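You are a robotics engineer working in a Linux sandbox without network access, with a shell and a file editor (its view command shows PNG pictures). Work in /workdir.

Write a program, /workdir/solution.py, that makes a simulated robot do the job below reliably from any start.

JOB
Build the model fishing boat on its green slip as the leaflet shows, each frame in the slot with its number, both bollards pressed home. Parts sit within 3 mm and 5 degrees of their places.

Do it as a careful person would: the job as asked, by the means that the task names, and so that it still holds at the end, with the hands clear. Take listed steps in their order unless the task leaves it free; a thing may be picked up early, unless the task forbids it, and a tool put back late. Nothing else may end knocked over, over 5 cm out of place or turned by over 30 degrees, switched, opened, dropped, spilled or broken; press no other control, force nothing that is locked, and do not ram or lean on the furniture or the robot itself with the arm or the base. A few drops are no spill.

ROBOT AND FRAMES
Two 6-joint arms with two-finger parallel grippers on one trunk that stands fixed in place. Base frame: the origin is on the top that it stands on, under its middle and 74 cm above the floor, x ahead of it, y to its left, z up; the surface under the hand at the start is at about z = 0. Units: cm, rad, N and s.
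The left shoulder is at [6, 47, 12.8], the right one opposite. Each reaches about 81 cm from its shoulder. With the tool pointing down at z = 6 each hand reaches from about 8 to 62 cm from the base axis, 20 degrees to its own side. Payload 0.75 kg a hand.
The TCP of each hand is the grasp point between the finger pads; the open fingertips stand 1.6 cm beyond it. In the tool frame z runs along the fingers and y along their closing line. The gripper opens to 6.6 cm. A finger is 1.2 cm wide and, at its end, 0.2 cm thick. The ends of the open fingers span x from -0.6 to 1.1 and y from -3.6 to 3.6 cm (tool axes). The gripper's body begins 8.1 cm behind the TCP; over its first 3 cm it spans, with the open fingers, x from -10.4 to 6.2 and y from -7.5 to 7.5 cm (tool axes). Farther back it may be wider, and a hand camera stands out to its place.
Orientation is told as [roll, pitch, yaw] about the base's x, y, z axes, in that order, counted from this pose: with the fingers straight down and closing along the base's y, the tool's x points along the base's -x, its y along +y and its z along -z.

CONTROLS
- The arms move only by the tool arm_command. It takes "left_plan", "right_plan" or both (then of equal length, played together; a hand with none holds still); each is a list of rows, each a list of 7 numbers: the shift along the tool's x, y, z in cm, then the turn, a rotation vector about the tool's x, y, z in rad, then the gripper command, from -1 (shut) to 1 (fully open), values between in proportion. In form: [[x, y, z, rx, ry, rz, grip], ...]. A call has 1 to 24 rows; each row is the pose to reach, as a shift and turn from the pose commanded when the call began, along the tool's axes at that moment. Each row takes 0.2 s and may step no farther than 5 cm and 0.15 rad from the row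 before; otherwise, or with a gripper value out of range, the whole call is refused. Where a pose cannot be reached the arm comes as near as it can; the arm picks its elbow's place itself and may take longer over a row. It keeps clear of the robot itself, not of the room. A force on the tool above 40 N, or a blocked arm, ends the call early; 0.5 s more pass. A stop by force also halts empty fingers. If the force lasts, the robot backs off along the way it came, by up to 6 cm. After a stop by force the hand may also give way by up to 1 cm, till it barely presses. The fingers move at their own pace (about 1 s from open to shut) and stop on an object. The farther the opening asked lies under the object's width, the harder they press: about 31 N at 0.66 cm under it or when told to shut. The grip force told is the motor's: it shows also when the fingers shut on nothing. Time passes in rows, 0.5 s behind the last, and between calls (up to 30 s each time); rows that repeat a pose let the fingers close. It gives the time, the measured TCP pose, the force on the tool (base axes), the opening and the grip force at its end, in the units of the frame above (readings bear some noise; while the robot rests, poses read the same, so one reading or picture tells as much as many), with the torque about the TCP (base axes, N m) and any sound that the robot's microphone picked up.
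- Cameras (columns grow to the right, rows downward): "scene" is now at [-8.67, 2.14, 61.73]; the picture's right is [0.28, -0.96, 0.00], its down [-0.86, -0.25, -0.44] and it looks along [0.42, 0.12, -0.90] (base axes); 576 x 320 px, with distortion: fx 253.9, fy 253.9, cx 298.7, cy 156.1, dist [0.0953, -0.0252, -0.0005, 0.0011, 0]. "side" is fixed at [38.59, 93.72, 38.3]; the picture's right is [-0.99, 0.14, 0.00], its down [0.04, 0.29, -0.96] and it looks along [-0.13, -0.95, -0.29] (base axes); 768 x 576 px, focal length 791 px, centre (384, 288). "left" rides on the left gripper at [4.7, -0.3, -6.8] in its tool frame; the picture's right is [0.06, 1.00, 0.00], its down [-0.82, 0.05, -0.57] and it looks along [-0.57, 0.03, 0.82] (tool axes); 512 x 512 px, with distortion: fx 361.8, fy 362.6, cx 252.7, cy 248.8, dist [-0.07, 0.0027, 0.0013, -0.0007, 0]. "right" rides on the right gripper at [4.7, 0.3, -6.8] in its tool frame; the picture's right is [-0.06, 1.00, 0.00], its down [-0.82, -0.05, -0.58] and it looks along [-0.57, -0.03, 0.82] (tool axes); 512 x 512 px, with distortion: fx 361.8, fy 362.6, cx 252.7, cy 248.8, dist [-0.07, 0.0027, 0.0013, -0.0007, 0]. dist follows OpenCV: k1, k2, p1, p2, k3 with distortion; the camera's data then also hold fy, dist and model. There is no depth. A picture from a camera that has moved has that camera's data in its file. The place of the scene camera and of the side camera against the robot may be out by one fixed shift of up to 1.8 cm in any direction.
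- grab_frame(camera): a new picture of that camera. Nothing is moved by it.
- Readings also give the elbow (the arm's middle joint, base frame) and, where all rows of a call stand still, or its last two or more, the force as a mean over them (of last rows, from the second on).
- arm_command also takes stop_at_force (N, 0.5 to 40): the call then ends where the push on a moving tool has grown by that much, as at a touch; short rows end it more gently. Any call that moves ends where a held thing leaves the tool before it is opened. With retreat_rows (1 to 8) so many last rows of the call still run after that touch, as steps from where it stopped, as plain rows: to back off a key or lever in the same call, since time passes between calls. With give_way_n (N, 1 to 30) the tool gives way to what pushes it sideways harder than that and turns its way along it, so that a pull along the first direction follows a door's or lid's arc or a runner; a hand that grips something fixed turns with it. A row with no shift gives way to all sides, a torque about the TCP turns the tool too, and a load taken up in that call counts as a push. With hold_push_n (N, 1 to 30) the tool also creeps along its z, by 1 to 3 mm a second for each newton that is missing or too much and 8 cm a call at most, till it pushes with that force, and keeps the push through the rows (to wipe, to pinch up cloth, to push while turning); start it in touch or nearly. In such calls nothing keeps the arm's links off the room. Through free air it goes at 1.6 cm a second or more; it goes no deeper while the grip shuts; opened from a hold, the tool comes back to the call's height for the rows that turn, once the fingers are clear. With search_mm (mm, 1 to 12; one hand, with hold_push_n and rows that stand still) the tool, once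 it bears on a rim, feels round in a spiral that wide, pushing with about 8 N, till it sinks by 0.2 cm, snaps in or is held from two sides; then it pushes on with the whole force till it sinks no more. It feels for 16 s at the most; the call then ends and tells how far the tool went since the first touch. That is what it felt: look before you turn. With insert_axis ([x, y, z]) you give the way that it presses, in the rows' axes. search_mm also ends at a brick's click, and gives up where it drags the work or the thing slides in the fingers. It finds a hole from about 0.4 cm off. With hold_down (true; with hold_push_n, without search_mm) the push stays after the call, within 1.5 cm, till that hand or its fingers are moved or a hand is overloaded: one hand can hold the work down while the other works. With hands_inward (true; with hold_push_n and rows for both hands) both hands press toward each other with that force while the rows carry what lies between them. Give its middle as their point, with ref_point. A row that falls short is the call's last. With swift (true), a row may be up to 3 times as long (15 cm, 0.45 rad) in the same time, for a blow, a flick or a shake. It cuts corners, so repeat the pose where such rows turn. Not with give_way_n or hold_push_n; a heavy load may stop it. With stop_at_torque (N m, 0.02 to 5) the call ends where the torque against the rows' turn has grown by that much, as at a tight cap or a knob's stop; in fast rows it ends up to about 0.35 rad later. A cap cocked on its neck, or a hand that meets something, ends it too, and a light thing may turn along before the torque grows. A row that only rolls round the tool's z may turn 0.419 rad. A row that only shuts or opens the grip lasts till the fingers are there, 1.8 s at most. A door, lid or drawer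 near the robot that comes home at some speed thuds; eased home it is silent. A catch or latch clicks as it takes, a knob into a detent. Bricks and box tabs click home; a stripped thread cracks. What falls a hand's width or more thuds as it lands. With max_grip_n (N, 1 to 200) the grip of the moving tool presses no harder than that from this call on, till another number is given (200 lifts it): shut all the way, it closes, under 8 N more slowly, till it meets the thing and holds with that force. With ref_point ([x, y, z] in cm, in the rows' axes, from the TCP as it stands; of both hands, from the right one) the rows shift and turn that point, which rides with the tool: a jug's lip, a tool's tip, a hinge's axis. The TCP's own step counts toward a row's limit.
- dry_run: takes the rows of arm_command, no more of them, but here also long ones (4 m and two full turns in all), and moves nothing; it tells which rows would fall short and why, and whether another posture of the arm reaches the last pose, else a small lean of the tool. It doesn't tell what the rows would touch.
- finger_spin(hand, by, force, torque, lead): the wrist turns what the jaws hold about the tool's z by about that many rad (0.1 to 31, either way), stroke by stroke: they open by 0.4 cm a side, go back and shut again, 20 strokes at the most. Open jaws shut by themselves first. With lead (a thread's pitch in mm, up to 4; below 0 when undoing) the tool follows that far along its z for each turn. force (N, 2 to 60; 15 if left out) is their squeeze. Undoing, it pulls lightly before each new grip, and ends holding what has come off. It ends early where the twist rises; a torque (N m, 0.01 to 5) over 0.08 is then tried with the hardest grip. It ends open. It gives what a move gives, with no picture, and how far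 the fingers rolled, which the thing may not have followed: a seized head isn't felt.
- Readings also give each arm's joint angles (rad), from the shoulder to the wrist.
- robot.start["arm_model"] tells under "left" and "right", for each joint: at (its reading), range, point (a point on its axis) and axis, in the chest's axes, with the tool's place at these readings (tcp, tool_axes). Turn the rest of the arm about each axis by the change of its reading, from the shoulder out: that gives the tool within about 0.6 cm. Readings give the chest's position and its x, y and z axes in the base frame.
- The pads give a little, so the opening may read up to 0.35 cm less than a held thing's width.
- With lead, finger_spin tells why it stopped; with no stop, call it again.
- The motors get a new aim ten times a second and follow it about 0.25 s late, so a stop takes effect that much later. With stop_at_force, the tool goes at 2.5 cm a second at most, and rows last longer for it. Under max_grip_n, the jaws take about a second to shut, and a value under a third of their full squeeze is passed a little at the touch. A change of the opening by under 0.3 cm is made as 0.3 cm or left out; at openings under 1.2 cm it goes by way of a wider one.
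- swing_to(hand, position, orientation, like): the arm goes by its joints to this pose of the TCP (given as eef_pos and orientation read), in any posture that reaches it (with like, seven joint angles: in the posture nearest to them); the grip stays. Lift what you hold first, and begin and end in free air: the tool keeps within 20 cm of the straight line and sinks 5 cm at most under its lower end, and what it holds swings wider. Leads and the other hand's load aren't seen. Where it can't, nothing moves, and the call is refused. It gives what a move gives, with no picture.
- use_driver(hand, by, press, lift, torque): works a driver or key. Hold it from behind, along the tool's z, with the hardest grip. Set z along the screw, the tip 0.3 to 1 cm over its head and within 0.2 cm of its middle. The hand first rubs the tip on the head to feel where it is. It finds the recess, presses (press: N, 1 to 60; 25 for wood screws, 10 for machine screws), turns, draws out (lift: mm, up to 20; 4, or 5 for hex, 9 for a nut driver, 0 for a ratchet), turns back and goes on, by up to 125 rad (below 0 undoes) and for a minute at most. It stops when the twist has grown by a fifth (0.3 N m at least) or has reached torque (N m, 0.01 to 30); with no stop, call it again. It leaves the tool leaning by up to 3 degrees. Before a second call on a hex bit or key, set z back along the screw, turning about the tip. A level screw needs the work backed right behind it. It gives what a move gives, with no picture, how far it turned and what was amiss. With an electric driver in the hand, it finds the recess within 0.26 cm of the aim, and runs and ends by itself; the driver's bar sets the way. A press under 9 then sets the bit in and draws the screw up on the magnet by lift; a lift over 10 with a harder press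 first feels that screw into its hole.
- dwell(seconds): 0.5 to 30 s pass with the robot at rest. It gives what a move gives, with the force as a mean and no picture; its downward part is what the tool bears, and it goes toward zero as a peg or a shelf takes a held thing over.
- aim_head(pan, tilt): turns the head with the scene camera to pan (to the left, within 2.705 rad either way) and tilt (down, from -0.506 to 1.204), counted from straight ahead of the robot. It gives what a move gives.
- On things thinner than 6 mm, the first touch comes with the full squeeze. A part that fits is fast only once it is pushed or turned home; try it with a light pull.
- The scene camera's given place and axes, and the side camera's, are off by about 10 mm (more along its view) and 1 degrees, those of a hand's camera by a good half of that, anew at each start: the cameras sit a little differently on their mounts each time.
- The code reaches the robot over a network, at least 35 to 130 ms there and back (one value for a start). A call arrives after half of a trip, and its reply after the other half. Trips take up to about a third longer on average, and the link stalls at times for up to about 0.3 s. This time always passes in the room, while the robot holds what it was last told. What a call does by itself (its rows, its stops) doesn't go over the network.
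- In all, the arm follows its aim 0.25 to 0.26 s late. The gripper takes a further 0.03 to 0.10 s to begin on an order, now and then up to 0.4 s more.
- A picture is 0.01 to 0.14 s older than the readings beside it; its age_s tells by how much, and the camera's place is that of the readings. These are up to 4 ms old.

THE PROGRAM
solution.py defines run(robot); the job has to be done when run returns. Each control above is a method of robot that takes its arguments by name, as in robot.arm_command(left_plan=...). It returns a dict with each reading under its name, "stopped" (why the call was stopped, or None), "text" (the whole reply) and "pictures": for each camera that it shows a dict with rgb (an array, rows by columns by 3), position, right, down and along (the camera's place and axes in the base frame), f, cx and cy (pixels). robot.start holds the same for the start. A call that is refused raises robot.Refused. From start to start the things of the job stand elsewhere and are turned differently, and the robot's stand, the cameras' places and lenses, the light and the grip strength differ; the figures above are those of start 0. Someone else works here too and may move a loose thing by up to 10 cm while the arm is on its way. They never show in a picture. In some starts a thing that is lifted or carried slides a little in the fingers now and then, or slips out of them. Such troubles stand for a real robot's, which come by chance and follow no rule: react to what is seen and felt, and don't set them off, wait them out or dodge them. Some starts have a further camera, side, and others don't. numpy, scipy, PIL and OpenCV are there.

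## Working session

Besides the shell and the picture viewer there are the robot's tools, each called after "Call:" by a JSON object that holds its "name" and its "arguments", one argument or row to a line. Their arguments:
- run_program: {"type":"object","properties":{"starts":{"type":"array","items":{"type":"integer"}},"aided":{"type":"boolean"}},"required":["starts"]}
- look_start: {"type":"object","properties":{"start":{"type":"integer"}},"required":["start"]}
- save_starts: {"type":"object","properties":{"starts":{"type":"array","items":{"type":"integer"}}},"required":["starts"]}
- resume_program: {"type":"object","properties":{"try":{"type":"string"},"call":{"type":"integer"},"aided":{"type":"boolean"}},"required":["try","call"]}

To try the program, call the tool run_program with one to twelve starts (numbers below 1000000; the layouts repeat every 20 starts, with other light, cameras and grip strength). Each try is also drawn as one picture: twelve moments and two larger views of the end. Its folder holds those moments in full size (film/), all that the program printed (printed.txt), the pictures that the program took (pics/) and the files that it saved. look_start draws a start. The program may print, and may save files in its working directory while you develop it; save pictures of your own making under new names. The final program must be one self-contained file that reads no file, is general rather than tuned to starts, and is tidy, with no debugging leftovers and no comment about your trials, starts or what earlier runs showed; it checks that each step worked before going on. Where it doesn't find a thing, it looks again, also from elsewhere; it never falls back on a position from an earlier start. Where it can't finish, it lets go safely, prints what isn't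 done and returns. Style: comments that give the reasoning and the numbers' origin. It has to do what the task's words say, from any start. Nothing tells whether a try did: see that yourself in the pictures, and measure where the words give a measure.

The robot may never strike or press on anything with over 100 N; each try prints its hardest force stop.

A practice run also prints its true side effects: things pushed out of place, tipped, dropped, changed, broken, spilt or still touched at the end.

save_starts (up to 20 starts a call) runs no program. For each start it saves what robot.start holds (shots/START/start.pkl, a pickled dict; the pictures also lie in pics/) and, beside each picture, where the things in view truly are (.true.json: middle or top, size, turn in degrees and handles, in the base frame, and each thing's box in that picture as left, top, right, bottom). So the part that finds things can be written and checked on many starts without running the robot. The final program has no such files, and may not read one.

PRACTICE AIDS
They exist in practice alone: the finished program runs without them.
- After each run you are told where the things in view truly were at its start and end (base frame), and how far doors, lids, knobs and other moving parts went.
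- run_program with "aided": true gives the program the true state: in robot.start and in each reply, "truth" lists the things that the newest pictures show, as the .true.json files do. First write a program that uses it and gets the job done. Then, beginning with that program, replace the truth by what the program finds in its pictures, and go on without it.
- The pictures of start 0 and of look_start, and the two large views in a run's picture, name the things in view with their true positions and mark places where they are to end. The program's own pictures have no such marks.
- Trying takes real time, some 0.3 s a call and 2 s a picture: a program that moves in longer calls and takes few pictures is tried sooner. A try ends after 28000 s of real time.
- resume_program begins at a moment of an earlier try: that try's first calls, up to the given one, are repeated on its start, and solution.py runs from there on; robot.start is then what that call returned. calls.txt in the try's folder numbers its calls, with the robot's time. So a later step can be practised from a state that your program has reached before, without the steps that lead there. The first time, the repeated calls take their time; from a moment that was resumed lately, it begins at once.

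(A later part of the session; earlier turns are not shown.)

```bash
cd /workdir; cat src/sight.py src/belief.py
```

```text
import cv2
from mesh import *


THIRD = np.full(3, 1 / 3, np.float32)


class Picture:
    def __init__(self, data):
        self.rgb = data['rgb']
        self.soft = cv2.GaussianBlur(self.rgb.astype(np.float32), (0, 0), 0.7)
        self.logs = {}
        self.f = np.array([data['f'], data.get('fy', data['f'])])
        self.c = np.array([data['cx'], data['cy']])
        self.dist = np.array(data.get('dist', np.zeros(5)), float)
        self.size = np.array(self.rgb.shape[1::-1])
        self.told = pose(data['position'], Rot.from_matrix(
            np.column_stack([data['right'], data['down'], data['along']])).as_matrix())
        self.span = np.abs(self.rays(np.array([[0, 0], self.size]))[:, :2]).max(0)

    def project(self, Q):
        depth = Q[..., 2].clip(1e-3)
        x, y = Q[..., 0] / depth, Q[..., 1] / depth
        k1, k2, p1, p2, k3 = self.dist.tolist()
        r2 = (x * x + y * y).clip(max=3)
        s = 1 + r2 * (k1 + r2 * (k2 + r2 * k3))
        return np.stack([x * s + 2 * p1 * x * y + p2 * (r2 + 2 * x * x),
                         y * s + 2 * p2 * x * y + p1 * (r2 + 2 * y * y)], -1) * self.f + self.c

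    def blurred(self, scale):
        if scale not in self.logs:
            self.logs[scale] = np.log(cv2.GaussianBlur(self.soft, (0, 0), 0.45 * scale) + 12)
        return self.logs[scale]

    def rays(self, uv):
        flat = (np.asarray(uv, float).reshape(-1, 1, 2) - self.c) / self.f
        return np.insert(cv2.undistortPoints(flat, np.eye(3), self.dist)[:, 0], 2, 1, axis=1)


class View:
    """The meshes as one camera sees them."""

    def __init__(self, picture, camera, bodies):
        self.picture, self.camera = picture, camera
        to_camera = inv(camera)
        self.names, tris, paints, ups, owners, edges, ends, owner = [], [], [], [], [], [], [], []
        self.walls = np.array([[1, 0, picture.span[0]], [-1, 0, picture.span[0]],
                               [0, 1, picture.span[1]], [0, -1, picture.span[1]]])
        self.walls /= np.linalg.norm(self.walls, axis=1, keepdims=True)
        for name, mesh, T in bodies:
            C = to_camera @ T
            if (self.walls @ apply(C, mesh.centre)).min() < -mesh.radius:
                continue
            V = apply(C, mesh.V)
            front = ((mesh.N @ C[:3, :3].T) * V[mesh.F[:, 0]]).sum(1) < 0
            a, b = front[mesh.E[:, 2]], front[mesh.E[:, 3]]
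            E = mesh.E[(a != b) | (a & b & mesh.sharp), :2]
            tris.append(V[mesh.F[front]])
            paints.append(mesh.paint[front])
            ups.append(mesh.N[front] @ T[2, :3])
            owners.append(np.full(front.sum(), len(self.names)))
            edges.append(V[E])
            ends.append(E)
            owner.append(np.full(len(E), len(self.names)))
            self.names.append(name)
        tris = np.concatenate(tris)
        keep = (tris @ self.walls.T).max(1).min(1) > 0
        self.tris, self.paint, self.up, self.tri_owner = tris[keep], *(np.concatenate(x)[keep] for x in (paints, ups, owners))
        self.edges, self.ends, self.edge_owner = map(np.concatenate, (edges, ends, owner))
        a, b, c = self.tris.transpose(1, 0, 2)
        self.sides = np.stack([np.cross(b, a), np.cross(c, b), np.cross(a, c)], 1)
        self.volume = (self.sides[:, 0] * c).sum(1)
        flat = self.tris[..., :2] / self.tris[..., 2:].clip(1e-3)
        self.lo, self.hi = flat.min(1).astype(np.float32), flat.max(1).astype(np.float32)

    def cast(self, rays, shifts=(0,), margin=0.0):
        """Depth and face of the first hit of each ray, for each of a few small shifts of the rays."""
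        x, y = rays[:, :1].astype(np.float32), rays[:, 1:2].astype(np.float32)
        lo, hi = self.lo - np.float32(margin), self.hi + np.float32(margin)
        i, f = np.nonzero((x > lo[:, 0]) & (x < hi[:, 0]) & (y > lo[:, 1]) & (y < hi[:, 1]))
        out = []
        for shift in shifts:
            w = np.einsum('nij,nj->ni', self.sides[f], (rays + shift)[i])
            hit = w.min(1) >= 0
            z = self.volume[f[hit]] / w[hit].sum(1).clip(1e-12)
            order = np.argsort(-z)
            depth, face = np.full(len(rays), 1e3), np.full(len(rays), -1)
            depth[i[hit][order]], face[i[hit][order]] = z[order], f[hit][order]
            out.append((depth, face))
        return out

    def shade(self, face):
        return LOG_COLOUR[self.paint[face]] + np.log(0.5 + 0.5 * self.up[face].clip(-0.4, 1))[:, None]

    def sample_of(self, owners, gap):
        """At most some 300 samples of these bodies."""
        S = self.sample(4, gap, owners)
        return pick(S, slice(None, None, len(S['P']) // 300 + 1))

    def sample(self, spacing, gap=2.0, owners=None):
        """Points on the visible edges, with what the model expects on either side."""
        pic = self.picture
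        A, B = self.edges[:, 0], self.edges[:, 1]
        da, db = A @ self.walls.T - 0.02, B @ self.walls.T - 0.02
        cut = da / np.where(da == db, 1, da - db)
        t0, t1 = np.where(da < 0, cut, 0).max(1), np.where(db < 0, cut, 1).min(1)
        wanted = True if owners is None else np.isin(self.edge_owner, owners)
        e = np.flatnonzero(wanted & (t1 > t0) & ~((da < 0) & (db < 0)).any(1))
        A, B, t0, t1 = A[e], B[e], t0[e], t1[e]
        P0, P1 = A + (B - A) * t0[:, None], A + (B - A) * t1[:, None]
        length = np.linalg.norm(P0[:, :2] / P0[:, 2:] - P1[:, :2] / P1[:, 2:], axis=1) * pic.f[0]
        count = np.diff(np.round(np.r_[0, np.cumsum(length / spacing)])).astype(int)
        k = np.repeat(np.arange(len(e)), count)
        s = (np.arange(len(k)) - (np.cumsum(count) - count)[k] + 0.5) / count[k]
        s = s * P0[k, 2] / (s * P0[k, 2] + (1 - s) * P1[k, 2])
        t = t0[k] + (t1 - t0)[k] * s
        along = (B - A)[k]
        Q = A[k] + along * t[:, None]
        uv = pic.project(Q)
        ok = (uv > 4).all(1) & (uv < pic.size - 5).all(1) & (Q[:, 2] > 1.5)
        k, t, along, Q, uv = k[ok], t[ok], along[ok], Q[ok], uv[ok]
        motion = np.stack([pic.project(Q + 1e-3 * axis) - uv for axis in np.eye(3)], 2) * 1e3
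        normal = np.einsum('nij,nj->ni', motion, along)[:, ::-1] * (1, -1)
        normal /= np.linalg.norm(normal, axis=1, keepdims=True).clip(1e-9)
        step = np.insert(normal * gap / pic.f, 2, 0, axis=1)
        (depth, _), (z0, f0), (z1, f1) = self.cast(Q / Q[:, 2:], (0, -step, step), 1.25 * gap / pic.f[0])
        owner = self.edge_owner[e[k]]
        hidden = (depth < Q[:, 2] - 0.04)
        for z, f in ((z0, f0), (z1, f1)):
            hidden |= (z < Q[:, 2] - 0.6) & (self.tri_owner[f] != owner)
        unknown = (f0 < 0) | (f1 < 0) | (self.paint[f0] == PAINT['unknown']) | (self.paint[f1] == PAINT['unknown'])
        expect = np.where(unknown[:, None], 0, self.shade(f1) - self.shade(f0))
        blank = ~unknown & (np.abs(expect).max(1) < 0.03) & (np.abs(z1 - z0) < 0.4) & (np.abs(self.up[f0]) > 0.9)
        # Between two dark things, gloss decides which looks lighter.
        dark = np.r_[np.isin(self.paint, (PAINT['robot'], PAINT['black'])), False]
        blank |= dark[f0] & dark[f1]
        ok = ~hidden & ~blank
        pull = np.einsum('nij,ni->nj', motion, normal) @ self.camera[:3, :3].T
        P = apply(self.camera, Q)
        return dict(uv=uv[ok], normal=normal[ok], expect=expect[ok], owner=owner[ok], P=P[ok], unknown=unknown[ok],
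                    twist=np.hstack([pull, np.cross(P, pull)])[ok], ends=self.ends[e[k]][ok], t=t[ok])


def likeness(step, expect, unknown):
    """How well a step in log colour across an edge agrees with the step that the model expects."""
    light, want_light = step @ THIRD, expect @ THIRD
    tint, want_tint = step - light[..., None], expect - want_light[..., None]
    tinted = np.linalg.norm(want_tint, axis=-1)
    by_tint = np.einsum('...c,...c', tint, 2.0 * want_tint / tinted.clip(0.2)[..., None])
    by_tint = np.where(unknown, np.sqrt(np.einsum('...c,...c', tint, tint)), by_tint)
    trust = ((np.abs(want_light) - 0.1) / 0.4).clip(0, 1)
    by_light = np.maximum(light * (np.sign(want_light) * (0.7 + 0.3 * trust)), np.abs(light) * (0.7 * (1 - trust)))
    return (by_tint + by_light * (1 - 0.6 * (tinted / 0.4).clip(0, 1))).clip(0)


def agreement(picture, camera, S, twists, scale):
    """Share of the sampled edges that the picture shows, for each of many motions of the samples."""
    centre = S['P'].mean(0)
    turn = Rot.from_rotvec(twists[:, 3:]).as_matrix()
    shift = centre + twists[:, :3] + np.cross(twists[:, 3:], centre) - camera[:3, 3]
    Q = (S['P'] - centre) @ (turn.transpose(0, 2, 1) @ camera[:3, :3]) + (shift @ camera[:3, :3])[:, None]
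    uv = picture.project(Q.astype(np.float32)).astype(np.float32)
    across = (S['normal'] * scale).astype(np.float32)
    a, b = (cv2.remap(picture.blurred(scale), uv + k * across, None, cv2.INTER_LINEAR, borderMode=cv2.BORDER_REPLICATE)
            for k in (-1, 1))
    expect = S['expect'].astype(np.float32)
    s = likeness(b - a, expect, S['unknown'])
    full = 0.1 + 0.3 * np.linalg.norm(expect, axis=1)
    return (s / (s + full)) @ full / full.sum()


def search(picture, camera, samples, spread, rng, count=600):
    """The motion spread @ u (u about standard normal) that lays the samples best on the picture's edges.

    samples(scale) gives the edge samples for a blur of that many pixels; the blur shrinks with the swarm."""
    S = samples(2)
    if len(S['P']) < 6:
        return np.zeros(spread.shape[1])
    pixels = np.linalg.svd(S['twist'] @ spread / np.sqrt(len(S['P'])), full_matrices=False)
    size, ways = pixels[1], pixels[2]
    swarm = rng.standard_normal((2 * count, len(size))) * 1.3
    swarm[0] = 0
    for scale in (8, 6, 4, 3, 2, 1.5):
        if scale > max(size[0], 2):
            continue
        S = max(samples(scale), S, key=lambda one: len(one['P']) >= 6)
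        score = agreement(picture, camera, S, swarm @ ways @ spread.T, scale) - 0.002 * (swarm ** 2).sum(1)
        best = swarm[np.argsort(-score)[:count // 20]]
        swarm = np.repeat(best, 20, axis=0)
        jitter = rng.standard_normal(swarm.shape) * np.minimum(0.4 * scale / size.clip(1e-6), 0.5)
        jitter[::20] = 0
        swarm += jitter
    return best[0] @ ways


def pick(S, keep):
    return {key: value[keep] for key, value in S.items()}


def edge_profiles(picture, S, reach):
    """How much the picture looks like each sample's edge at each offset along its normal."""
    d = np.arange(-reach - 2, reach + 3, dtype=np.float32)
    n = S['normal'].astype(np.float32)
    line = S['uv'].astype(np.float32)[:, None] + n[:, None] * d[:, None]
    side = (n[:, ::-1] * np.float32((1.5, -1.5)))[:, None]
    I = sum(cv2.remap(picture.soft, line + k * side, None, cv2.INTER_LINEAR, borderMode=cv2.BORDER_REPLICATE)
            for k in (-1, 0, 1)) / 3
    level = (I[:, 4:] + I[:, :-4]) / 2 + 12
    G = (I[:, 3:-1] - I[:, 1:-3]) / level
    strength = likeness(G, S['expect'][:, None], S['unknown'][:, None])
    raw = strength * level.mean(2)
    mid, before, after = raw[:, 1:-1], raw[:, :-2], raw[:, 2:]
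    peak = (mid > before) & (mid >= after)
    where = d[3:-3] + 0.5 * (before - after) / np.minimum(before + after - 2 * mid, -1e-6) * peak
    s = strength[:, 1:-1]
    return where, np.where(peak, s * s / (s * s + 0.08 ** 2), 0)


def match(where, score, offset, width):
    """The likeliest edge near each predicted offset, and its weight."""
    fit = score * np.exp(-0.5 * ((where - offset[:, None]) / np.reshape(width, (-1, 1))) ** 2)
    k = fit.argmax(1)
    rows = np.arange(len(k))
    best = fit[rows, k]
    return where[rows, k], best * best / (fit.sum(1) + 1e-6)
import copy
from scipy.linalg import block_diag
from sight import *
from kit import *

# ---- What the robot believes ----


def weigh(S, weight):
    """The weighted transpose of one body's edge samples, for least squares.

    Errors of shape and shading are shared by a body's edges, so no number of them says more than about 0.1 mm
    and 0.1 degrees."""
    W = S['twist'].T * weight
    floor = adjoint(pose(S['P'].mean(0))) * np.repeat((0.008, 0.0015), 3)
    return np.linalg.solve(np.eye(6) + W @ S['twist'] @ floor @ floor.T, W)


class Belief:
    """One Kalman filter over the robot's place, the errors of its arms and cameras, and the pose of every part.

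    The tools truly lie several degrees from where they are read. Fixed joint offsets, sag under gravity and the
    camera's seat explain that to about 0.5 mm; the rest is play, which is forgotten as a joint moves."""

    PLAY = np.array([0.0015, 0.0015, 0.0015, 0.002, 0.002, 0.002])

    def __init__(self, stand, start):
        self.value, self.at, self.cov = {}, {}, np.zeros((0, 0))
        self.q, self.width, self.holder = {}, {}, {}
        self.rng = np.random.default_rng(0)
        self.add('stand', stand, [1.5, 1.5, 0.1, 0.002, 0.002, 0.03])
        for hand in HANDS:
            self.q[hand], self.width[hand] = joints(start, hand), start[hand + '_width']
            mount = inv(fk(hand, self.q[hand])) @ Picture(start['pictures'][hand]).told
            self.add(hand + ' mount', mount, [0.3, 0.3, 0.6, 0.008, 0.008, 0.008])
            self.add(hand + ' offset', np.zeros(6), [0.015, 0.015, 0.02, 0.025, 0.03, 0.03])
            self.add(hand + ' sag', np.zeros(6), [1e-4, 0.01, 0.01, 0.01, 0.01, 1e-4])
            self.add(hand + ' play', np.zeros(6), self.PLAY)
            self.add(hand + ' jaws', np.zeros(2), [0.015, 0.015])

    def add(self, name, value, sigma):
        """Enters a quantity anew, unrelated to all others."""
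        if name not in self.at:
            n = len(self.cov)
            self.at[name] = slice(n, n + len(sigma))
            self.cov = np.pad(self.cov, (0, len(sigma)))
        k = self.at[name]
        self.value[name] = value
        self.cov[k], self.cov[:, k] = 0, 0
        self.cov[k, k] = np.diag(np.square(sigma))

    def place(self, name, T, shift, turn):
        """Enters a part that lies loose at about T, to within a shift and a turn in the board's axes."""
        self.holder[name] = 'board'
        self.add(name, T, np.full(6, 1e-4))
        self.loosen(name, shift, turn)

    def forget(self, name):
        for rider in [part for part, holder in self.holder.items() if holder == name]:
            self.hand_over(rider, 'board')
        self.holder.pop(name, None)

    def swap(self, one, two):
        """Two like parts trade names."""
        for table in (self.value, self.at, self.holder):
            table[one], table[two] = table[two], table[one]

    def loosen(self, name, shift, turn, frame=None):
        """A part may have shifted and turned by this much, in the given frame or else about its own middle."""
        T = self.pose(name)
        A = adjoint(inv(T) @ (pose(self.middle(name)) if frame is None else frame))
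        L = A * np.r_[np.broadcast_to(shift, 3), np.broadcast_to(turn, 3)]
        self.cov[self.at[name], self.at[name]] += L @ L.T

    def slip(self, name, scale):
        """A held part may have slipped by about scale (cm), mainly along the pads."""
        pads = self.tool(self.holder[name]) @ pose(TIP)
        self.loosen(name, scale * np.array([1, 0.4, 1]), scale * np.array([0.2, 0.4, 0.2]), pads)

    def fade(self, name, keep, sigma):
        k = self.at[name]
        keep = np.broadcast_to(keep, self.value[name].shape)
        self.value[name] = self.value[name] * keep
        self.cov[k] *= keep[:, None]
        self.cov[:, k] *= keep
        self.cov[k, k] += np.diag((1 - keep ** 2) * np.square(sigma))

    def copy(self):
        twin = copy.copy(self)
        for name in ('value', 'at', 'cov', 'q', 'width', 'holder'):
            setattr(twin, name, getattr(self, name).copy())
        return twin

    def read(self, hand, q, width=None):
        self.fade(hand + ' play', np.exp(-np.abs(q - self.q[hand]) / 0.03), self.PLAY)
        self.q[hand] = q
        if width is not None:
            self.fade(hand + ' jaws', np.exp(-abs(width - self.width[hand]) / 0.1), 0.015)
            self.width[hand] = width

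    def hand_over(self, name, holder):
        """From now on the part rides with this holder: a hand, the board or another part."""
        T, before = self.pose(name), self.twist(name)
        self.holder[name], self.value[name] = holder, inv(self.pose(holder)) @ T
        F = np.eye(len(self.cov))
        F[self.at[name]] = adjoint(inv(T)) @ (before - self.twist(holder))
        self.cov = F @ self.cov @ F.T

    def held(self, hand):
        return next((name for name, holder in self.holder.items() if holder == hand), None)

    # Poses in the board's frame

    @staticmethod
    def load(hand, q):
        """Gravity's torque on each joint, as a share of its greatest, for equal masses at elbow, wrist and hand."""
        frames, J = links(hand, q), joint_twists(hand, q)
        masses = ((2, frames[2][:3, 3]), (3, frames[3][:3, 3]), (6, apply(frames[6], (0, 0, -11))))
        torque = sum(-(J[2] + J[3] * p[1] - J[4] * p[0]) * (np.arange(6) < n) for n, p in masses)
        return torque / (1, 150, 70, 9, 9, 1)

    def error(self, hand, q):
        return self.value[hand + ' offset'] + self.value[hand + ' sag'] * self.load(hand, q) + self.value[hand + ' play']

    def angles(self, hand):
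        return self.q[hand] + self.error(hand, self.q[hand])

    def tool(self, hand):
        return self.value['stand'] @ fk(hand, self.angles(hand))

    def camera(self, hand):
        return self.tool(hand) @ self.value[hand + ' mount']

    def pose(self, name):
        if name in self.holder:
            return self.pose(self.holder[name]) @ self.value[name]
        return self.tool(name) if name in HANDS else np.eye(4)

    def middle(self, name):
        return apply(self.pose(name), MESHES[name].centre)

    def solve(self, hand, T):
        """The true joint angles that put the tool at T."""
        return ik(hand, inv(self.value['stand']) @ T)

    # How each pose moves with the filter's state, as a motion about the board's origin

    def tool_twist(self, hand):
        A = np.zeros((6, len(self.cov)))
        A[:, self.at['stand']] = adjoint(self.value['stand'])
        J = adjoint(self.value['stand']) @ joint_twists(hand, self.angles(hand))
        A[:, self.at[hand + ' offset']] = A[:, self.at[hand + ' play']] = J
        A[:, self.at[hand + ' sag']] = J * self.load(hand, self.q[hand])
        return A

    def twist(self, name):
        if name in self.holder:
            A = self.twist(self.holder[name])
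            A[:, self.at[name]] = adjoint(self.pose(name))
            return A
        hand = name.split()[0]
        A = self.tool_twist(hand) if hand in HANDS else np.zeros((6, len(self.cov)))
        if name.endswith('camera'):
            A[:, self.at[hand + ' mount']] = adjoint(self.camera(hand))
        elif 'finger' in name:
            A[:3, self.at[hand + ' jaws'].start + name.endswith('-')] = self.tool(hand)[:3, 1]
        return A

    def doubt(self, name, against='board', point=None):
        """Standard deviations of a part's place and turn against another body, in the board's axes."""
        point = self.middle(name) if point is None else point
        A = adjoint(pose(-np.asarray(point))) @ (self.twist(name) - self.twist(against))
        return np.sqrt(np.einsum('ij,jk,ik->i', A, self.cov, A).clip(0))

    def bodies(self, eye):
        out = [(name, MESHES[name], np.eye(4)) for name in ('table', 'leaflet', 'board')]
        out += [(name, MESHES[name], self.value['stand'] @ T) for name, T in STAND]
        out += [(name, MESHES[name], self.pose(name)) for name in self.holder]
        for hand in HANDS:
            frames = self.value['stand'] @ np.array(links(hand, self.angles(hand)))
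            for k, side in enumerate('+-'):
                y = (0.5 - k) * self.width[hand] + self.value[hand + ' jaws'][k]
                out.append((f'{hand} finger {side}', MESHES['finger ' + side], frames[6] @ pose((0, y, 0))))
            if hand != eye:
                out += [('arm', mesh, frames[link] @ T) for link, mesh, T in ARM_MESHES]
        return out

    def shift(self, base, step):
        for name, k in self.at.items():
            self.value[name] = base[name] @ nudge(step[k]) if base[name].ndim == 2 else base[name] + step[k]

    def tell(self, A, residual, sigma):
        """An ordinary measurement: A times the state's error was found to be residual, give or take sigma."""
        gain = self.cov @ A.T @ np.linalg.inv(A @ self.cov @ A.T + np.diag(np.square(sigma)))
        self.shift(dict(self.value), gain @ residual)
        self.cov = self.cov - gain @ A @ self.cov

    # Pictures

    def view(self, picture, hand):
        view = View(picture, self.camera(hand), self.bodies(hand))
        eye = self.twist(hand + ' camera')
        view.twists = np.array([self.twist(name) - eye for name in view.names])
        return view

    def foresee(self, picture, hand, q):
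        """The belief as it would be after a picture from joint angles q that showed just what is expected."""
        twin = self.copy()
        twin.read(hand, q - self.error(hand, q))
        view = twin.view(picture, hand)
        S = view.sample(8)
        contrast = (np.abs(S['expect']).max(1) / 0.5).clip(0, 1) ** 2
        seen = np.flatnonzero(np.bincount(S['owner'], contrast, len(view.names)) > 3)
        if len(seen):
            M = block_diag(*(weigh(pick(S, mine), 0.5 * contrast[mine]) @ S['twist'][mine]
                             for mine in S['owner'] == seen[:, None]))
            A = np.concatenate(view.twists[seen])
            AP = A @ twin.cov
            twin.cov -= AP.T @ np.linalg.solve(np.eye(len(M)) + M @ AP @ A.T, M @ AP)
        return twin

    def acquire(self, picture, hand):
        """Wide search: a step of the state that brings every doubtful body to within a pixel or two of its picture.

        First the hand's own fingers, which fix the camera's seat, then the board with all that is sure on it,
        which fixes the arm, then the other hand and each doubtful part by itself."""
        base, cov, step = dict(self.value), self.cov, np.zeros(len(self.cov))
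        view = self.view(picture, hand)
        S = view.sample(8)
        parts = [name for name in view.names if name in self.holder]
        sure = [name for name in parts if self.holder[name] not in HANDS
                and (self.doubt(name) * np.repeat((1, MESHES[name].radius), 3)).max() < 0.25]
        groups = [[f'{hand} finger +', f'{hand} finger -'], ['board'] + sure]
        groups += [[name] for name in parts if name not in sure]
        groups += [[f'{other(hand)} finger +', f'{other(hand)} finger -']]
        for group in groups:
            owners = [view.names.index(name) for name in group if name in view.names]
            mine = pick(S, np.isin(S['owner'], owners))
            if len(mine['P']) < 8:
                continue
            A = view.twists[owners[0]]
            size, ways = np.linalg.eigh(A @ cov @ A.T)
            spread = ways * np.sqrt(size.clip(1e-12))
            J = mine['twist'] @ spread / np.sqrt(len(mine['P']))
            if np.linalg.norm(J) < 1.8:
                continue
            u = search(picture, view.camera, lambda scale: view.sample_of(owners, scale), spread, self.rng)
            J = np.linalg.qr(J, mode='r')
            H, found = J @ np.linalg.solve(spread, A), J @ u
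            gain = cov @ H.T @ np.linalg.inv(H @ cov @ H.T + 0.4 ** 2 * np.eye(len(H)))
            step, cov = step + gain @ found, cov - gain @ H @ cov
            self.shift(base, step)
            view = self.view(picture, hand)
            S = view.sample(8)
        self.value = base
        return step

    def see(self, picture, hand):
        """Takes a picture in. What it does not bear out is loosened and fitted again, and the better fit is kept."""
        for arm in HANDS:
            self.fade(arm + ' play', 0.96, self.PLAY)
        prior = dict(self.value), self.cov.copy()
        support = self.fit(picture, hand)
        for scale in (1, 2.5):
            poor = [name for name, (share, count) in support.items() if share < 0.6 and count >= 15]
            if not poor:
                break
            best = self.value, self.cov, self.seen
            self.value, self.cov = dict(prior[0]), prior[1].copy()
            for name in poor:
                arm = next((h for h in HANDS if name.startswith(h)), hand)
                if self.holder.get(name) in HANDS:
                    self.slip(name, 0.2 * scale)
                elif name in self.holder:
                    self.loosen(name, 0.1 * scale, 0.025 * scale)
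                elif name == 'board' or arm != hand:
                    k = self.at[arm + ' play']
                    self.cov[k, k] += np.diag((2 * scale * self.PLAY) ** 2)
            again = self.fit(picture, hand)
            gain = sum((again[name][0] - share) * count for name, (share, count) in support.items() if name in again)
            if gain > 0.1 * min(support[name][1] for name in poor) + 4:
                support = again
            else:
                self.value, self.cov, self.seen = best
        # Pictures share their errors, so many of them must not add up to certainty.
        for name in support.keys() & self.holder.keys():
            self.loosen(name, 0.003, 0.0005)
        return support

    def fit(self, picture, hand):
        """Fits everything in view to the picture's edges.

        Returns, for each body in view, the share of its clear edges that the picture bears out, and their number."""
        step = self.acquire(picture, hand)
        base = dict(self.value)
        size, ways = np.linalg.eigh(self.cov)
        L = ways * np.sqrt(size.clip(1e-14))
        u = np.linalg.solve(L, step)
        for widths, least in (((3, 2.2, 1.6), 0), ((1.6, 1.2, 1, 1), 0.3)):
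            self.shift(base, L @ u)
            view, origin = self.view(picture, hand), u
            S = view.sample(4)
            where, score = edge_profiles(picture, S, int(2.5 * widths[0] + 2))
            A, owner = view.twists @ L, S['owner']
            clear = (np.abs(S['expect']).max(1) > 0.25) | S['unknown']
            for width in widths:
                offset = (S['twist'] * (A @ (u - origin))[owner]).sum(1)
                found, weight = match(where, score, offset, width)
                weight = weight / (1 + ((found - offset) / width) ** 2)
                H, g, support = np.eye(len(u)), np.zeros(len(u)), {}
                for k, name in enumerate(view.names):
                    mine = owner == k
                    if (mine & clear).sum() < 4:
                        continue
                    support[name] = ((weight[mine & clear] > 0.25).mean(), (mine & clear).sum())
                    if support[name][0] < least:
                        continue
                    J, W = S['twist'][mine], weigh(pick(S, mine), weight[mine] / (1.3 * width) ** 2)
                    H += A[k].T @ W @ J @ A[k]
                    g += A[k].T @ W @ (found[mine] + J @ A[k] @ origin)
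                u = np.linalg.solve(H, g)
        self.shift(base, L @ u)
        self.cov = L @ np.linalg.solve(H, L.T)
        self.seen = S, found - offset, weight
        return support
```

```bash
cd /workdir; cat src/job.py
```

```text
from contextlib import suppress
from scout import *

# ---- The job ----

# From a part's middle to the farthest place where it meets its seat.
REACH = dict(keel=(0, 8.8, 0), frame=(0.5, 0, 0), stringer=(0, 8.8, 0), deck=(0, 16, 0), wheelhouse=(2, 2.6, 0),
             hatch=(1.6, 1.8, 0), roof=(2, 2.6, 0), funnel=(0, 0, 0), bollard=(0, 0, 0), mast=(0, 0, 0))
ON_TOP = ('hatch', 'funnel', 'roof', 'bollard 1', 'bollard 2', 'tall mast', 'short mast')
SHUT = 0.15                      # fingers that read less than this hold nothing; the thinnest part is 0.5 cm
PASSING, LAYING = 3.0, 9.0       # the costs of passing a part to the other hand, and of laying it down to take it anew


def ends(name):
    return np.outer((1, -1), REACH[kind(name)])


def fmt(d):
    return '%s mm %s deg' % ((np.array(d[:3]) * 10).round(1), np.degrees(d[3:]).round(1))


class Builder(Scout):
    """Takes the parts and fits them, one hand working and the other watching."""

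    def __init__(self, robot):
        super().__init__(robot)
        self.last, self.done = {}, []

    def seat(self, name):
        """Where a part belongs, given where the part that carries it lies."""
        mate, place, _ = JOINTS[name]
        return self.belief.pose(mate) @ pose(place)

    def misfit(self, name):
        """How far a part is from its seat: the shift (cm) where it meets it, and its turn (degrees)."""
        offs = inv(self.seat(name)) @ self.belief.pose(name) @ turns(name)
        turn = np.linalg.norm(rotvec(offs), axis=1)
        off = offs[turn.argmin()]
        turn = np.arccos(min(off[2, 2], 1)) if is_round(name) else turn.min()
        return np.linalg.norm(apply(off, ends(name)) - ends(name), axis=1).max(), np.degrees(turn)

    def seated(self, name):
        """Whether a part is in its seat. The job allows 0.3 cm and 5 degrees; a bollard stands 0.13 cm proud at first."""
        if self.belief.holder.get(name, 'left') in HANDS:
            return False
        shift, turn = self.misfit(name)
        return shift < 0.3 and turn < 8 if kind(name) == 'bollard' else shift < 0.2 and turn < 4

    # Choosing hands and grasps

    def rise(self, name):
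        """How far a part must go straight up to be clear of its seat."""
        return EZ * (JOINTS[name][2][0] + 1.6)

    def lift(self, name):
        """How far a part must go straight up to be clear of what it lies in; a rack is at most 1.8 cm deep."""
        return EZ * max(3.5, self.rise(name)[2] * (self.misfit(name)[0] < 4))

    def costs(self, hand, name, places, G, widths, rise):
        """For each of these places of a part and each of these grasps, the cost of taking or leaving it so."""
        tools = (np.array(places)[:, None] @ G).reshape(-1, 4, 4)
        cost = ease(self.belief, self.room(hand, [name], []), tools, np.tile(widths, len(places)), rise)
        return cost.reshape(len(places), len(G))

    def seat_costs(self, hand, name, G, widths):
        """The cost of putting a part in its seat with each grasp, for each way round."""
        return self.costs(hand, name, self.seat(name) @ turns(name), G, widths, self.rise(name))

    def put_costs(self, name):
        """For each hand, the cost of putting a part in its seat with each of its grasps."""
        G, widths, _ = grasps(name)
        # For a round part, the grasps that differ only by a turn about its axis cost the same.
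        kinds, back = np.unique(twins(name) if is_round(name) else np.arange(len(G)), return_inverse=True)
        return {hand: self.seat_costs(hand, name, G[kinds], widths[kinds]).min(0)[back] for hand in HANDS}

    def passing(self, name, put, giver, width):
        """The cost of each grasp for a hand that takes a part from the other's grasp and puts it in its seat."""
        G, widths, extra = grasps(name)
        cost, k = put + extra, np.isfinite(put)
        cost[k] += PASSING + crowding(giver, width, G[k], widths[k])
        return cost

    def plan(self, name):
        """The hand and grasp with which a part is best taken from where it lies."""
        G, widths, extra = grasps(name)
        put = self.put_costs(name)
        take = {hand: self.costs(hand, name, [self.belief.pose(name)], G, widths, self.lift(name))[0] + extra for hand in HANDS}
        totals = {hand: take[hand] + put[hand].clip(max=LAYING) for hand in HANDS}
        if min(total.min() for total in totals.values()) > 6:
            for hand in HANDS:
                for k in np.argsort(take[hand])[:min(np.isfinite(take[hand]).sum(), 30)]:
                    onward = self.passing(name, put[other(hand)], G[k], widths[k]).min()
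                    totals[hand][k] = min(totals[hand][k], take[hand][k] + onward)
        hand = min(totals, key=lambda hand: totals[hand].min())
        k = totals[hand].argmin()
        if not np.isfinite(totals[hand][k]):
            raise Trouble('neither hand can get at it')
        debug('plan', name, hand, totals[hand][k].round(2), 'put', put[hand][k].round(2), apply(G[k], TIP).round(1), G[k][:3, 2].round(2), G[k][:3, 0].round(2))
        return hand, G[k], widths[k]

    # Taking

    def expect(self, hand, name):
        if belied(self.look(hand), name):
            raise Trouble('it is not where it was')

    def take(self, hand, name, G, width):
        b, arm = self.belief, self.arms[hand]
        giver = b.holder[name] if b.holder[name] in HANDS else None
        tools = np.array([b.pose(name) @ G @ pose((0, 0, z)) for z in (-3, -1.5, 0)])
        room, lift = self.room(hand, [name], None if giver else []), self.lift(name)
        opening = next((w for w in width + np.array([2.6, 1.9]) if room.clearance(b.solve(hand, tools), w).min() > 0.4), width + SPARE)
        if not giver:
            self.rest(other(hand))
        arm.jaws(min(opening, WIDEST))
        self.travel(hand, b.solve(hand, tools[0]))
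        self.expect(hand, name)
        arm.slide(b.pose(name) @ G @ pose((0, 0, -1.2)))
        self.expect(hand, name)
        arm.slide(b.pose(name) @ G)
        debug('at grasp', fmt(difference(b.pose(name) @ G, b.tool(hand))))
        before = b.holder[name]
        b.hand_over(name, hand)
        arm.shut(25)
        debug('width', b.width[hand], arm.reply[hand + '_finger_force'])
        # The pads give, so the opening reads up to 0.35 cm less than the part's width.
        if not max(width - 0.45, 0.2) < b.width[hand] < width + 0.25:
            b.hand_over(name, before)
            arm.jaws(min(opening, WIDEST))
            raise Trouble('the fingers did not shut on it')
        # The fingers bring the part to their middle.
        b.loosen(name, (0.05, 0.15, 0.05), (0.03, 0.02, 0.03), b.tool(hand) @ pose(TIP))
        if giver:
            self.arms[giver].jaws(b.width[giver] + SPARE)
            self.arms[giver].slide(b.tool(giver) @ pose((0, 0, -4)), 1.0)
        else:
            arm.slide(pose(lift) @ b.tool(hand), 0.8)
        self.expect(hand, name)
        debug('in hand', fmt(difference(G, inv(b.value[name]))))

    def offer(self, hand, name, G):
        """Holds a part where the other hand can take it by the grasp G, if there is such a place."""
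        b, rng = self.belief, self.belief.rng
        n = 6000
        places = np.tile(np.eye(4), (n, 1, 1))
        places[:, :3, :3] = Rot.random(n, random_state=rng).as_matrix()
        places[:, :3, 3] = rng.uniform((-3, -14, 18), (14, 14, 26), (n, 3))
        tools = {hand: places @ inv(b.value[name]), other(hand): places @ G}
        q = {h: b.solve(h, tools[h]) for h in HANDS}
        back = b.solve(other(hand), tools[other(hand)] @ BACK)
        cost = sum(0.3 / slack(x).clip(1e-3) + 0.15 * (x[:, 3] ** 2 + 0.3 * x[:, 5] ** 2) for x in (*q.values(), back))
        for k in np.argsort(cost)[:20]:
            mine = self.room(hand, partner=[]).clearance(q[hand][k:k + 1], b.width[hand], self.load(hand), 3)
            theirs = self.room(other(hand), [name], [q[hand][k]]).clearance(np.array([q[other(hand)][k], back[k]]), 2.0)
            if cost[k] < 15 and mine.min() > 2.9 and theirs.min() > 0.5:
                self.rest(other(hand))
                self.travel(hand, q[hand][k])
                return True
        return False

    def pass_on(self, hand, name):
        """Passes a part to the other hand, if that can then put it in its seat."""
        b, taker = self.belief, other(hand)
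        G, widths, _ = grasps(name)
        cost = self.passing(name, self.put_costs(name)[taker], inv(b.value[name]), b.width[hand])
        for k in np.argsort(cost)[:4]:
            if cost[k] < 12 and self.offer(hand, name, G[k]):
                debug('pass', name, cost[k].round(2))
                self.take(taker, name, G[k], widths[k])
                return True
        return False

    def lay_down(self, hand):
        """Lays a held part on free ground, if possible so that a hand can take it from there to its seat."""
        b, arm, rng, n = self.belief, self.arms[hand], self.belief.rng, 4000
        name = b.held(hand)
        mesh, grip = MESHES[name], inv(b.value[name])
        # The last way to lay it is as it hangs from the fingers, though it may then fall over.
        ways = [rest @ turn for rest in resting(name) for turn in turns(name)] + [grounded(mesh, -grip[:3, 2])]
        ways = np.array([T for T in ways if (T @ grip)[2, 2] < -0.6])
        way = rng.integers(len(ways), size=n)
        places = np.tile(np.eye(4), (n, 1, 1))
        places[:, :3, :3] = Rot.from_rotvec(rng.uniform(-np.pi, np.pi, (n, 1)) * EZ).as_matrix()
        places[:, :2, 3] = rng.uniform((-14, -30), (20, 30), (n, 2))
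        places[:, 2, 3] = floor(places[:, :2, 3])
        places = places @ ways[way]
        points = apply(places, cloud(mesh, max(COARSE, mesh.radius / 6)))
        room = self.room(hand, partner=[])
        free = (room.coarse.query(points + 2 * EZ, distance_upper_bound=2)[0].min(1) > 1.9) & (np.ptp(floor(points[..., :2]), axis=1) == 0)
        free &= room.coarse.query(places[:, :3, 3] + 4 * EZ, distance_upper_bound=4)[0] > 3.5
        places, way = places[free][:400], way[free][:400]
        cost = self.costs(hand, name, pose(0.15 * EZ) @ places, grip[None], np.array([b.width[hand]]), 3.5 * EZ)[:, 0]
        cost += 5 * (way == len(ways) - 1)
        best = np.argsort(cost)[:min(np.isfinite(cost).sum(), 60)]
        if not len(best):
            raise Trouble('there is no place to lay it down')
        G, widths, extra = grasps(name)
        onward = np.full(len(best), LAYING)
        for taker, put in self.put_costs(name).items():
            k = np.isfinite(put)
            if k.any():
                onward = np.minimum(onward, (self.costs(taker, name, places[best], G[k], widths[k], 3.5 * EZ) + (put + extra)[k]).min(1))
        place = places[best[(cost[best] + onward).argmin()]]
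        debug('lay', name, place[:3, 3].round(1), place[2, :3].round(2), (cost[best] + onward).min().round(2))
        self.rest(other(hand))
        self.travel(hand, b.solve(hand, pose(3.5 * EZ) @ place @ grip))
        for height in (1.2, 0.05):
            self.look(hand)
            arm.slide(pose(height * EZ) @ place @ inv(b.value[name]), 0.5)
        self.release(hand, name, 'board')

    # Putting

    def best_seat(self, hand, name):
        """The turn of its seat in which a held part is best put down, or None if this grasp cannot do it."""
        b = self.belief
        cost = self.seat_costs(hand, name, inv(b.value[name])[None], np.array([b.width[hand] - 0.3]))[:, 0]
        return turns(name)[cost.argmin()] if np.isfinite(cost.min()) else None

    def sway(self, name, belief):
        """How uncertain (cm) the places where a part meets its seat are, mainly sideways."""
        return max(np.linalg.norm(belief.doubt(name, JOINTS[name][0], end) * (1, 1, 0.3, 1, 1, 0))
                   for end in apply(belief.pose(name), ends(name)))

    def make_way(self, eye, name, way):
        """The free hand leaves if it is near these joint angles of the other arm."""
        if self.room(eye, [name], way).clearance(self.belief.angles(eye)[None], WIDEST, None, 3)[0] < 2.9:
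            self.rest(eye)

    def watch(self, eye, name, way):
        """The free hand looks at a part, clear of the other arm's way, till the part's place against its seat is sure."""
        b = self.belief
        self.arms[eye].jaws(WIDEST)
        # Seen from above, a pin that leans looks like one that has sunk.
        where = ((11, 24), (5, 32)) if kind(name) in ('bollard', 'mast') else ((13, 24), (8, 70))
        for _ in range(3):
            # A view that can tell the part's place all by itself is wanted, since the part may slip later on.
            later = b.copy()
            later.loosen(name, 0.05, 0.01)
            point = apply(b.pose(name), (0, 0, -0.8 * (b.holder[name] in HANDS)))
            self.travel(eye, self.viewpoint(eye, point, lambda seen: self.sway(name, seen), later, *where, way))
            self.expect(eye, name)
            debug('  sway %.2f' % (10 * self.sway(name, b)))
            if self.sway(name, b) < 0.05:
                break

    def put(self, hand, name, turn):
        """Lowers a held part into its seat, rim by rim, under the eye of the other hand."""
        b, arm, eye = self.belief, self.arms[hand], other(hand)
        mate, _, rims = JOINTS[name]
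        long, pin = max(REACH[kind(name)]) > 5, kind(name) in ('bollard', 'mast')
        near = 0.07 if long else 0.04 if pin else 0.05

        def place(height):
            return self.seat(name) @ turn @ pose((0, 0, height))

        def tool(height):
            return place(height) @ inv(b.value[name])

        def off(T):
            """How far the ends of the part are beside those of the pose T, and how high above them."""
            d = apply(inv(T) @ b.pose(name), ends(name)) - ends(name)
            debug('      off', (d * 10).round(1).tolist(), arm.reply[hand + '_contact_force'], 'grip', fmt(difference(inv(grip), inv(b.value[name]))))
            return np.linalg.norm(d[:, :2], axis=1).max(), d[:, 2].max()

        def look():
            for camera in (hand, eye) if pin else (eye,):
                self.expect(camera, name)

        def sink(height):
            """Lowers the part to this height, or presses with about 1 N for each missing mm; tells where it has got."""
            depth = off(place(height))[1]
            if long or depth > 1.1:
                arm.slide(tool(height), 0.3, False)
            else:
                arm.lower(b.pose(name)[:3, 3], depth)
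            b.loosen(name, 0.03, 0.01, b.tool(hand) @ pose(TIP))
            look()
            return off(place(0))[1]

        def enter(rim, aside):
            arm.slide(tool(rim + 0.35), 0.3)
            for _ in range(3):
                arm.align(apply(b.value[name], ends(name)), apply(aside @ place(rim + 0.35), ends(name)), near)
                look()
                if off(aside @ place(0))[0] < 1.5 * near:
                    break
            return sink(rim - 0.5) < rim - 0.25

        way = b.solve(hand, np.array([tool(rims[0] + 4.5), tool(rims[0] + 1.6), tool(0), tool(0) @ BACK]))
        way = way[int(slack(way[0]) < 0.1 or np.abs(way[0] - way[1]).max() > 0.5):]
        self.make_way(eye, name, way)
        self.travel(hand, way[0])
        self.expect(hand, name)
        grip = b.value[name]
        arm.slide(tool(rims[0] + 1.6))
        self.watch(eye, name, way[-3:])
        for rim in rims:
            # If it is held up where it should fit, it is tried 0.7 mm to each side.
            for aside in (np.zeros(3), np.zeros(3), EX, EY, -EX, -EY):
                if enter(rim, pose(0.07 * aside)):
                    break
                arm.slide(pose(1.4 * EZ) @ b.tool(hand), 0.3, False)
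                self.expect(hand, name)
                look()
                if np.linalg.norm(rotvec(inv(grip) @ b.value[name])) > 0.12:
                    raise Trouble('it has turned in the fingers')
            else:
                raise Trouble('it does not go in')
        if not any(sink(-depth) < 0.25 for depth in ((0.1,) if kind(name) == 'bollard' else (0.3, 0.7))):
            raise Trouble('it does not go down')
        self.release(hand, name, mate)
        self.look(eye)
        self.look(hand)
        debug('seated', name, fmt(difference(self.seat(name) @ turn, b.pose(name))), b.doubt(name, mate).round(3))

    def release(self, hand, name, holder):
        b, arm = self.belief, self.arms[hand]
        # The arm first stops pushing, or it would spring forward as the fingers open.
        arm.slide(b.tool(hand), learn=False)
        b.hand_over(name, holder)
        arm.jaws(min(b.width[hand] + SPARE, WIDEST))
        b.loosen(name, 0.05, 0.015)
        arm.slide(b.tool(hand) @ BACK, 1.0)

    def press(self, name):
        """Presses a bollard home with the shut fingertips, while the other hand watches it sink."""
        b = self.belief
        head = MESHES[name].V[:, 2].max() * EZ
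        G = np.array([pose(head - R @ TIP, R) for R in (axes(-EZ, rot(EZ * angle) @ EY) for angle in AROUND)])
        costs = np.array([self.costs(hand, name, [self.seat(name)], G, np.zeros(len(G)), 3 * EZ)[0] for hand in HANDS])
        if not np.isfinite(costs.min()):
            raise Trouble('neither hand can press it')
        which, k = np.unravel_index(costs.argmin(), costs.shape)
        hand, eye, arm = HANDS[which], HANDS[1 - which], self.arms[HANDS[which]]

        def tool(height):
            return self.seat(name) @ pose(height * EZ) @ G[k]

        def proud():
            b.loosen(name, (0.005, 0.005, 0.05), 0.005)
            b.loosen('keel', 0.02, 0.003)
            self.expect(eye, name)
            return apply(inv(self.seat(name)) @ b.pose(name), head / 2)[2] - head[2] / 2

        way = b.solve(hand, np.array([tool(3), tool(0)]))
        self.make_way(eye, name, way)
        arm.jaws(0)
        self.travel(hand, way[0])
        self.expect(hand, name)
        self.watch(eye, name, way)
        arm.slide(tool(0.6), 0.3)
        for _ in range(2):
            self.look(eye)
            arm.align(TIP[None], apply(self.seat(name), [head + 0.5 * EZ]), 0.07)
        # Each step adds about 3.5 N. A push fit takes up to 25 N, friction hides some more, and the arm stops at 40 N.
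        pad = self.seat(name)
        for _ in range(16):
            arm.lower(b.middle(name), 0.3)
            force = arm.reply[hand + '_contact_force']
            height = proud()
            debug('      press', fmt(difference(self.seat(name), b.pose(name))), 'pad', fmt(difference(pad, self.seat(name))), force, 'tip', (apply(inv(self.seat(name)) @ b.tool(hand), TIP) * 10).round(1))
            if force[2] > (28 if height > 0.02 else 20) or np.linalg.norm(force) > 33:
                break
            if np.linalg.norm(apply(b.tool(hand), TIP) - apply(b.pose(name), head)) > 0.7:
                raise Trouble('the fingertips have slid off it')
        arm.slide(tool(3), 0.5, False)
        if proud() > 0.08:
            raise Trouble('it does not go home')
        debug('      pressed', fmt(difference(self.seat(name), b.pose(name))), 'pad', fmt(difference(pad, self.seat(name))))

    def fit(self, name):
        """Brings a part to its seat from wherever it is, in as many grasps as that takes."""
        b = self.belief
        for _ in range(8):
            if name not in b.holder:
                raise Trouble('it is nowhere to be seen')
            if self.seated(name):
                return self.press(name) if kind(name) == 'bollard' else None
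            hand = b.holder[name] if b.holder[name] in HANDS else None
            turn = hand and self.best_seat(hand, name)
            if turn is not None:
                self.put(hand, name, turn)
            elif not hand:
                taker, G, width = self.plan(name)
                self.take(taker, name, G, width)
            elif not self.pass_on(hand, name):
                self.lay_down(hand)
                self.check(name)
        raise Trouble('no grasp leads to its place')

    # When things go wrong

    def back_off(self, hand):
        """Takes a hand out of a tight place: an empty one the way that it came in, a loaded one straight up."""
        b, arm = self.belief, self.arms[hand]
        name = b.held(hand)
        if not name and arm.grip == -1 and b.width[hand] > SHUT:
            arm.jaws(min(b.width[hand] + SPARE, WIDEST))
        if self.room(hand).clearance(b.angles(hand)[None], b.width[hand], self.load(hand), 1.5)[0] < 1.4:
            for T in [pose(self.lift(name)) @ b.tool(hand)] if name else [b.tool(hand) @ BACK, pose(3 * EZ) @ b.tool(hand)]:
                with suppress(Trouble):
                    return arm.slide(T, 0.6, False)

    def withdraw(self):
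        """Brings both arms to rest, the empty ones first, and makes sure of what they were last told."""
        b = self.belief
        hands = sorted(HANDS, key=lambda hand: bool(b.held(hand)))
        for hand in hands:
            self.back_off(hand)
        for hand in hands + hands:
            with suppress(Trouble):
                self.rest(hand)
        for hand in hands:
            self.rest(hand)
            self.arms[hand].swing(REST)

    def recover(self, name):
        """After a step has failed: gets the arms into free air and finds out where the part is."""
        b = self.belief
        self.arms['left'].note(self.robot.dwell(seconds=1.5))
        if name in b.holder:
            self.last[name] = b.middle(name)
            if b.holder[name] in HANDS and b.width[b.holder[name]] < SHUT:
                print(f'The {name} has left the fingers.')
                b.forget(name)
        self.withdraw()
        hand = b.holder.get(name)
        if hand in HANDS:
            for scale in (0.3, 1.0, 2.0):
                b.slip(name, scale)
                if not belied(self.look(hand), name):
                    break
        elif hand:
            self.check(name)
        else:
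            self.seek([name], self.last.get(name, BEYOND_BOW), 10)

    def persist(self, name):
        """Fits a part, and tries again after each mishap; tells whether it is in its place."""
        for attempt in range(7):
            try:
                if attempt:
                    self.recover(name)
                self.fit(name)
                return True
            except (Trouble, self.robot.Refused) as trouble:
                print(f'{name}: {trouble}')
        return False

    def review(self):
        """Looks the finished boat over, and returns the parts that are not in their places."""
        b, doubtful = self.belief, set()
        for name in ('bollard 1', 'hatch', 'roof', 'bollard 2'):
            for part in JOINTS:
                b.loosen(part, 0.02, 0.005)
            support = self.inspect(name, distances=(20, 30), dips=(20, 60))
            doubtful |= {part for part in ON_TOP if belied(support, part)}
        for name in doubtful:
            self.check(name)
        debug('review', doubtful, {name: np.round(self.misfit(name), 2).tolist() for name in b.holder})
        return [name for name in JOINTS if not self.seated(name)]

    def build(self):
        self.begin()
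        for name in JOINTS:
            if not self.persist(name):
                return
            self.done.append(name)
        for _ in range(3):
            amiss = self.review()
            self.done = [name for name in JOINTS if name not in amiss]
            # What carries other parts cannot be taken out again.
            if not [self.persist(name) for name in amiss if name in ON_TOP]:
                break

    def stand_down(self):
        """Lays down whatever is still held, and takes both hands clear."""
        for hand in HANDS:
            with suppress(Trouble, self.robot.Refused):
                if self.belief.held(hand):
                    self.withdraw()
                    self.lay_down(hand)
        for _ in range(2):
            with suppress(Trouble, self.robot.Refused):
                return self.withdraw()
```

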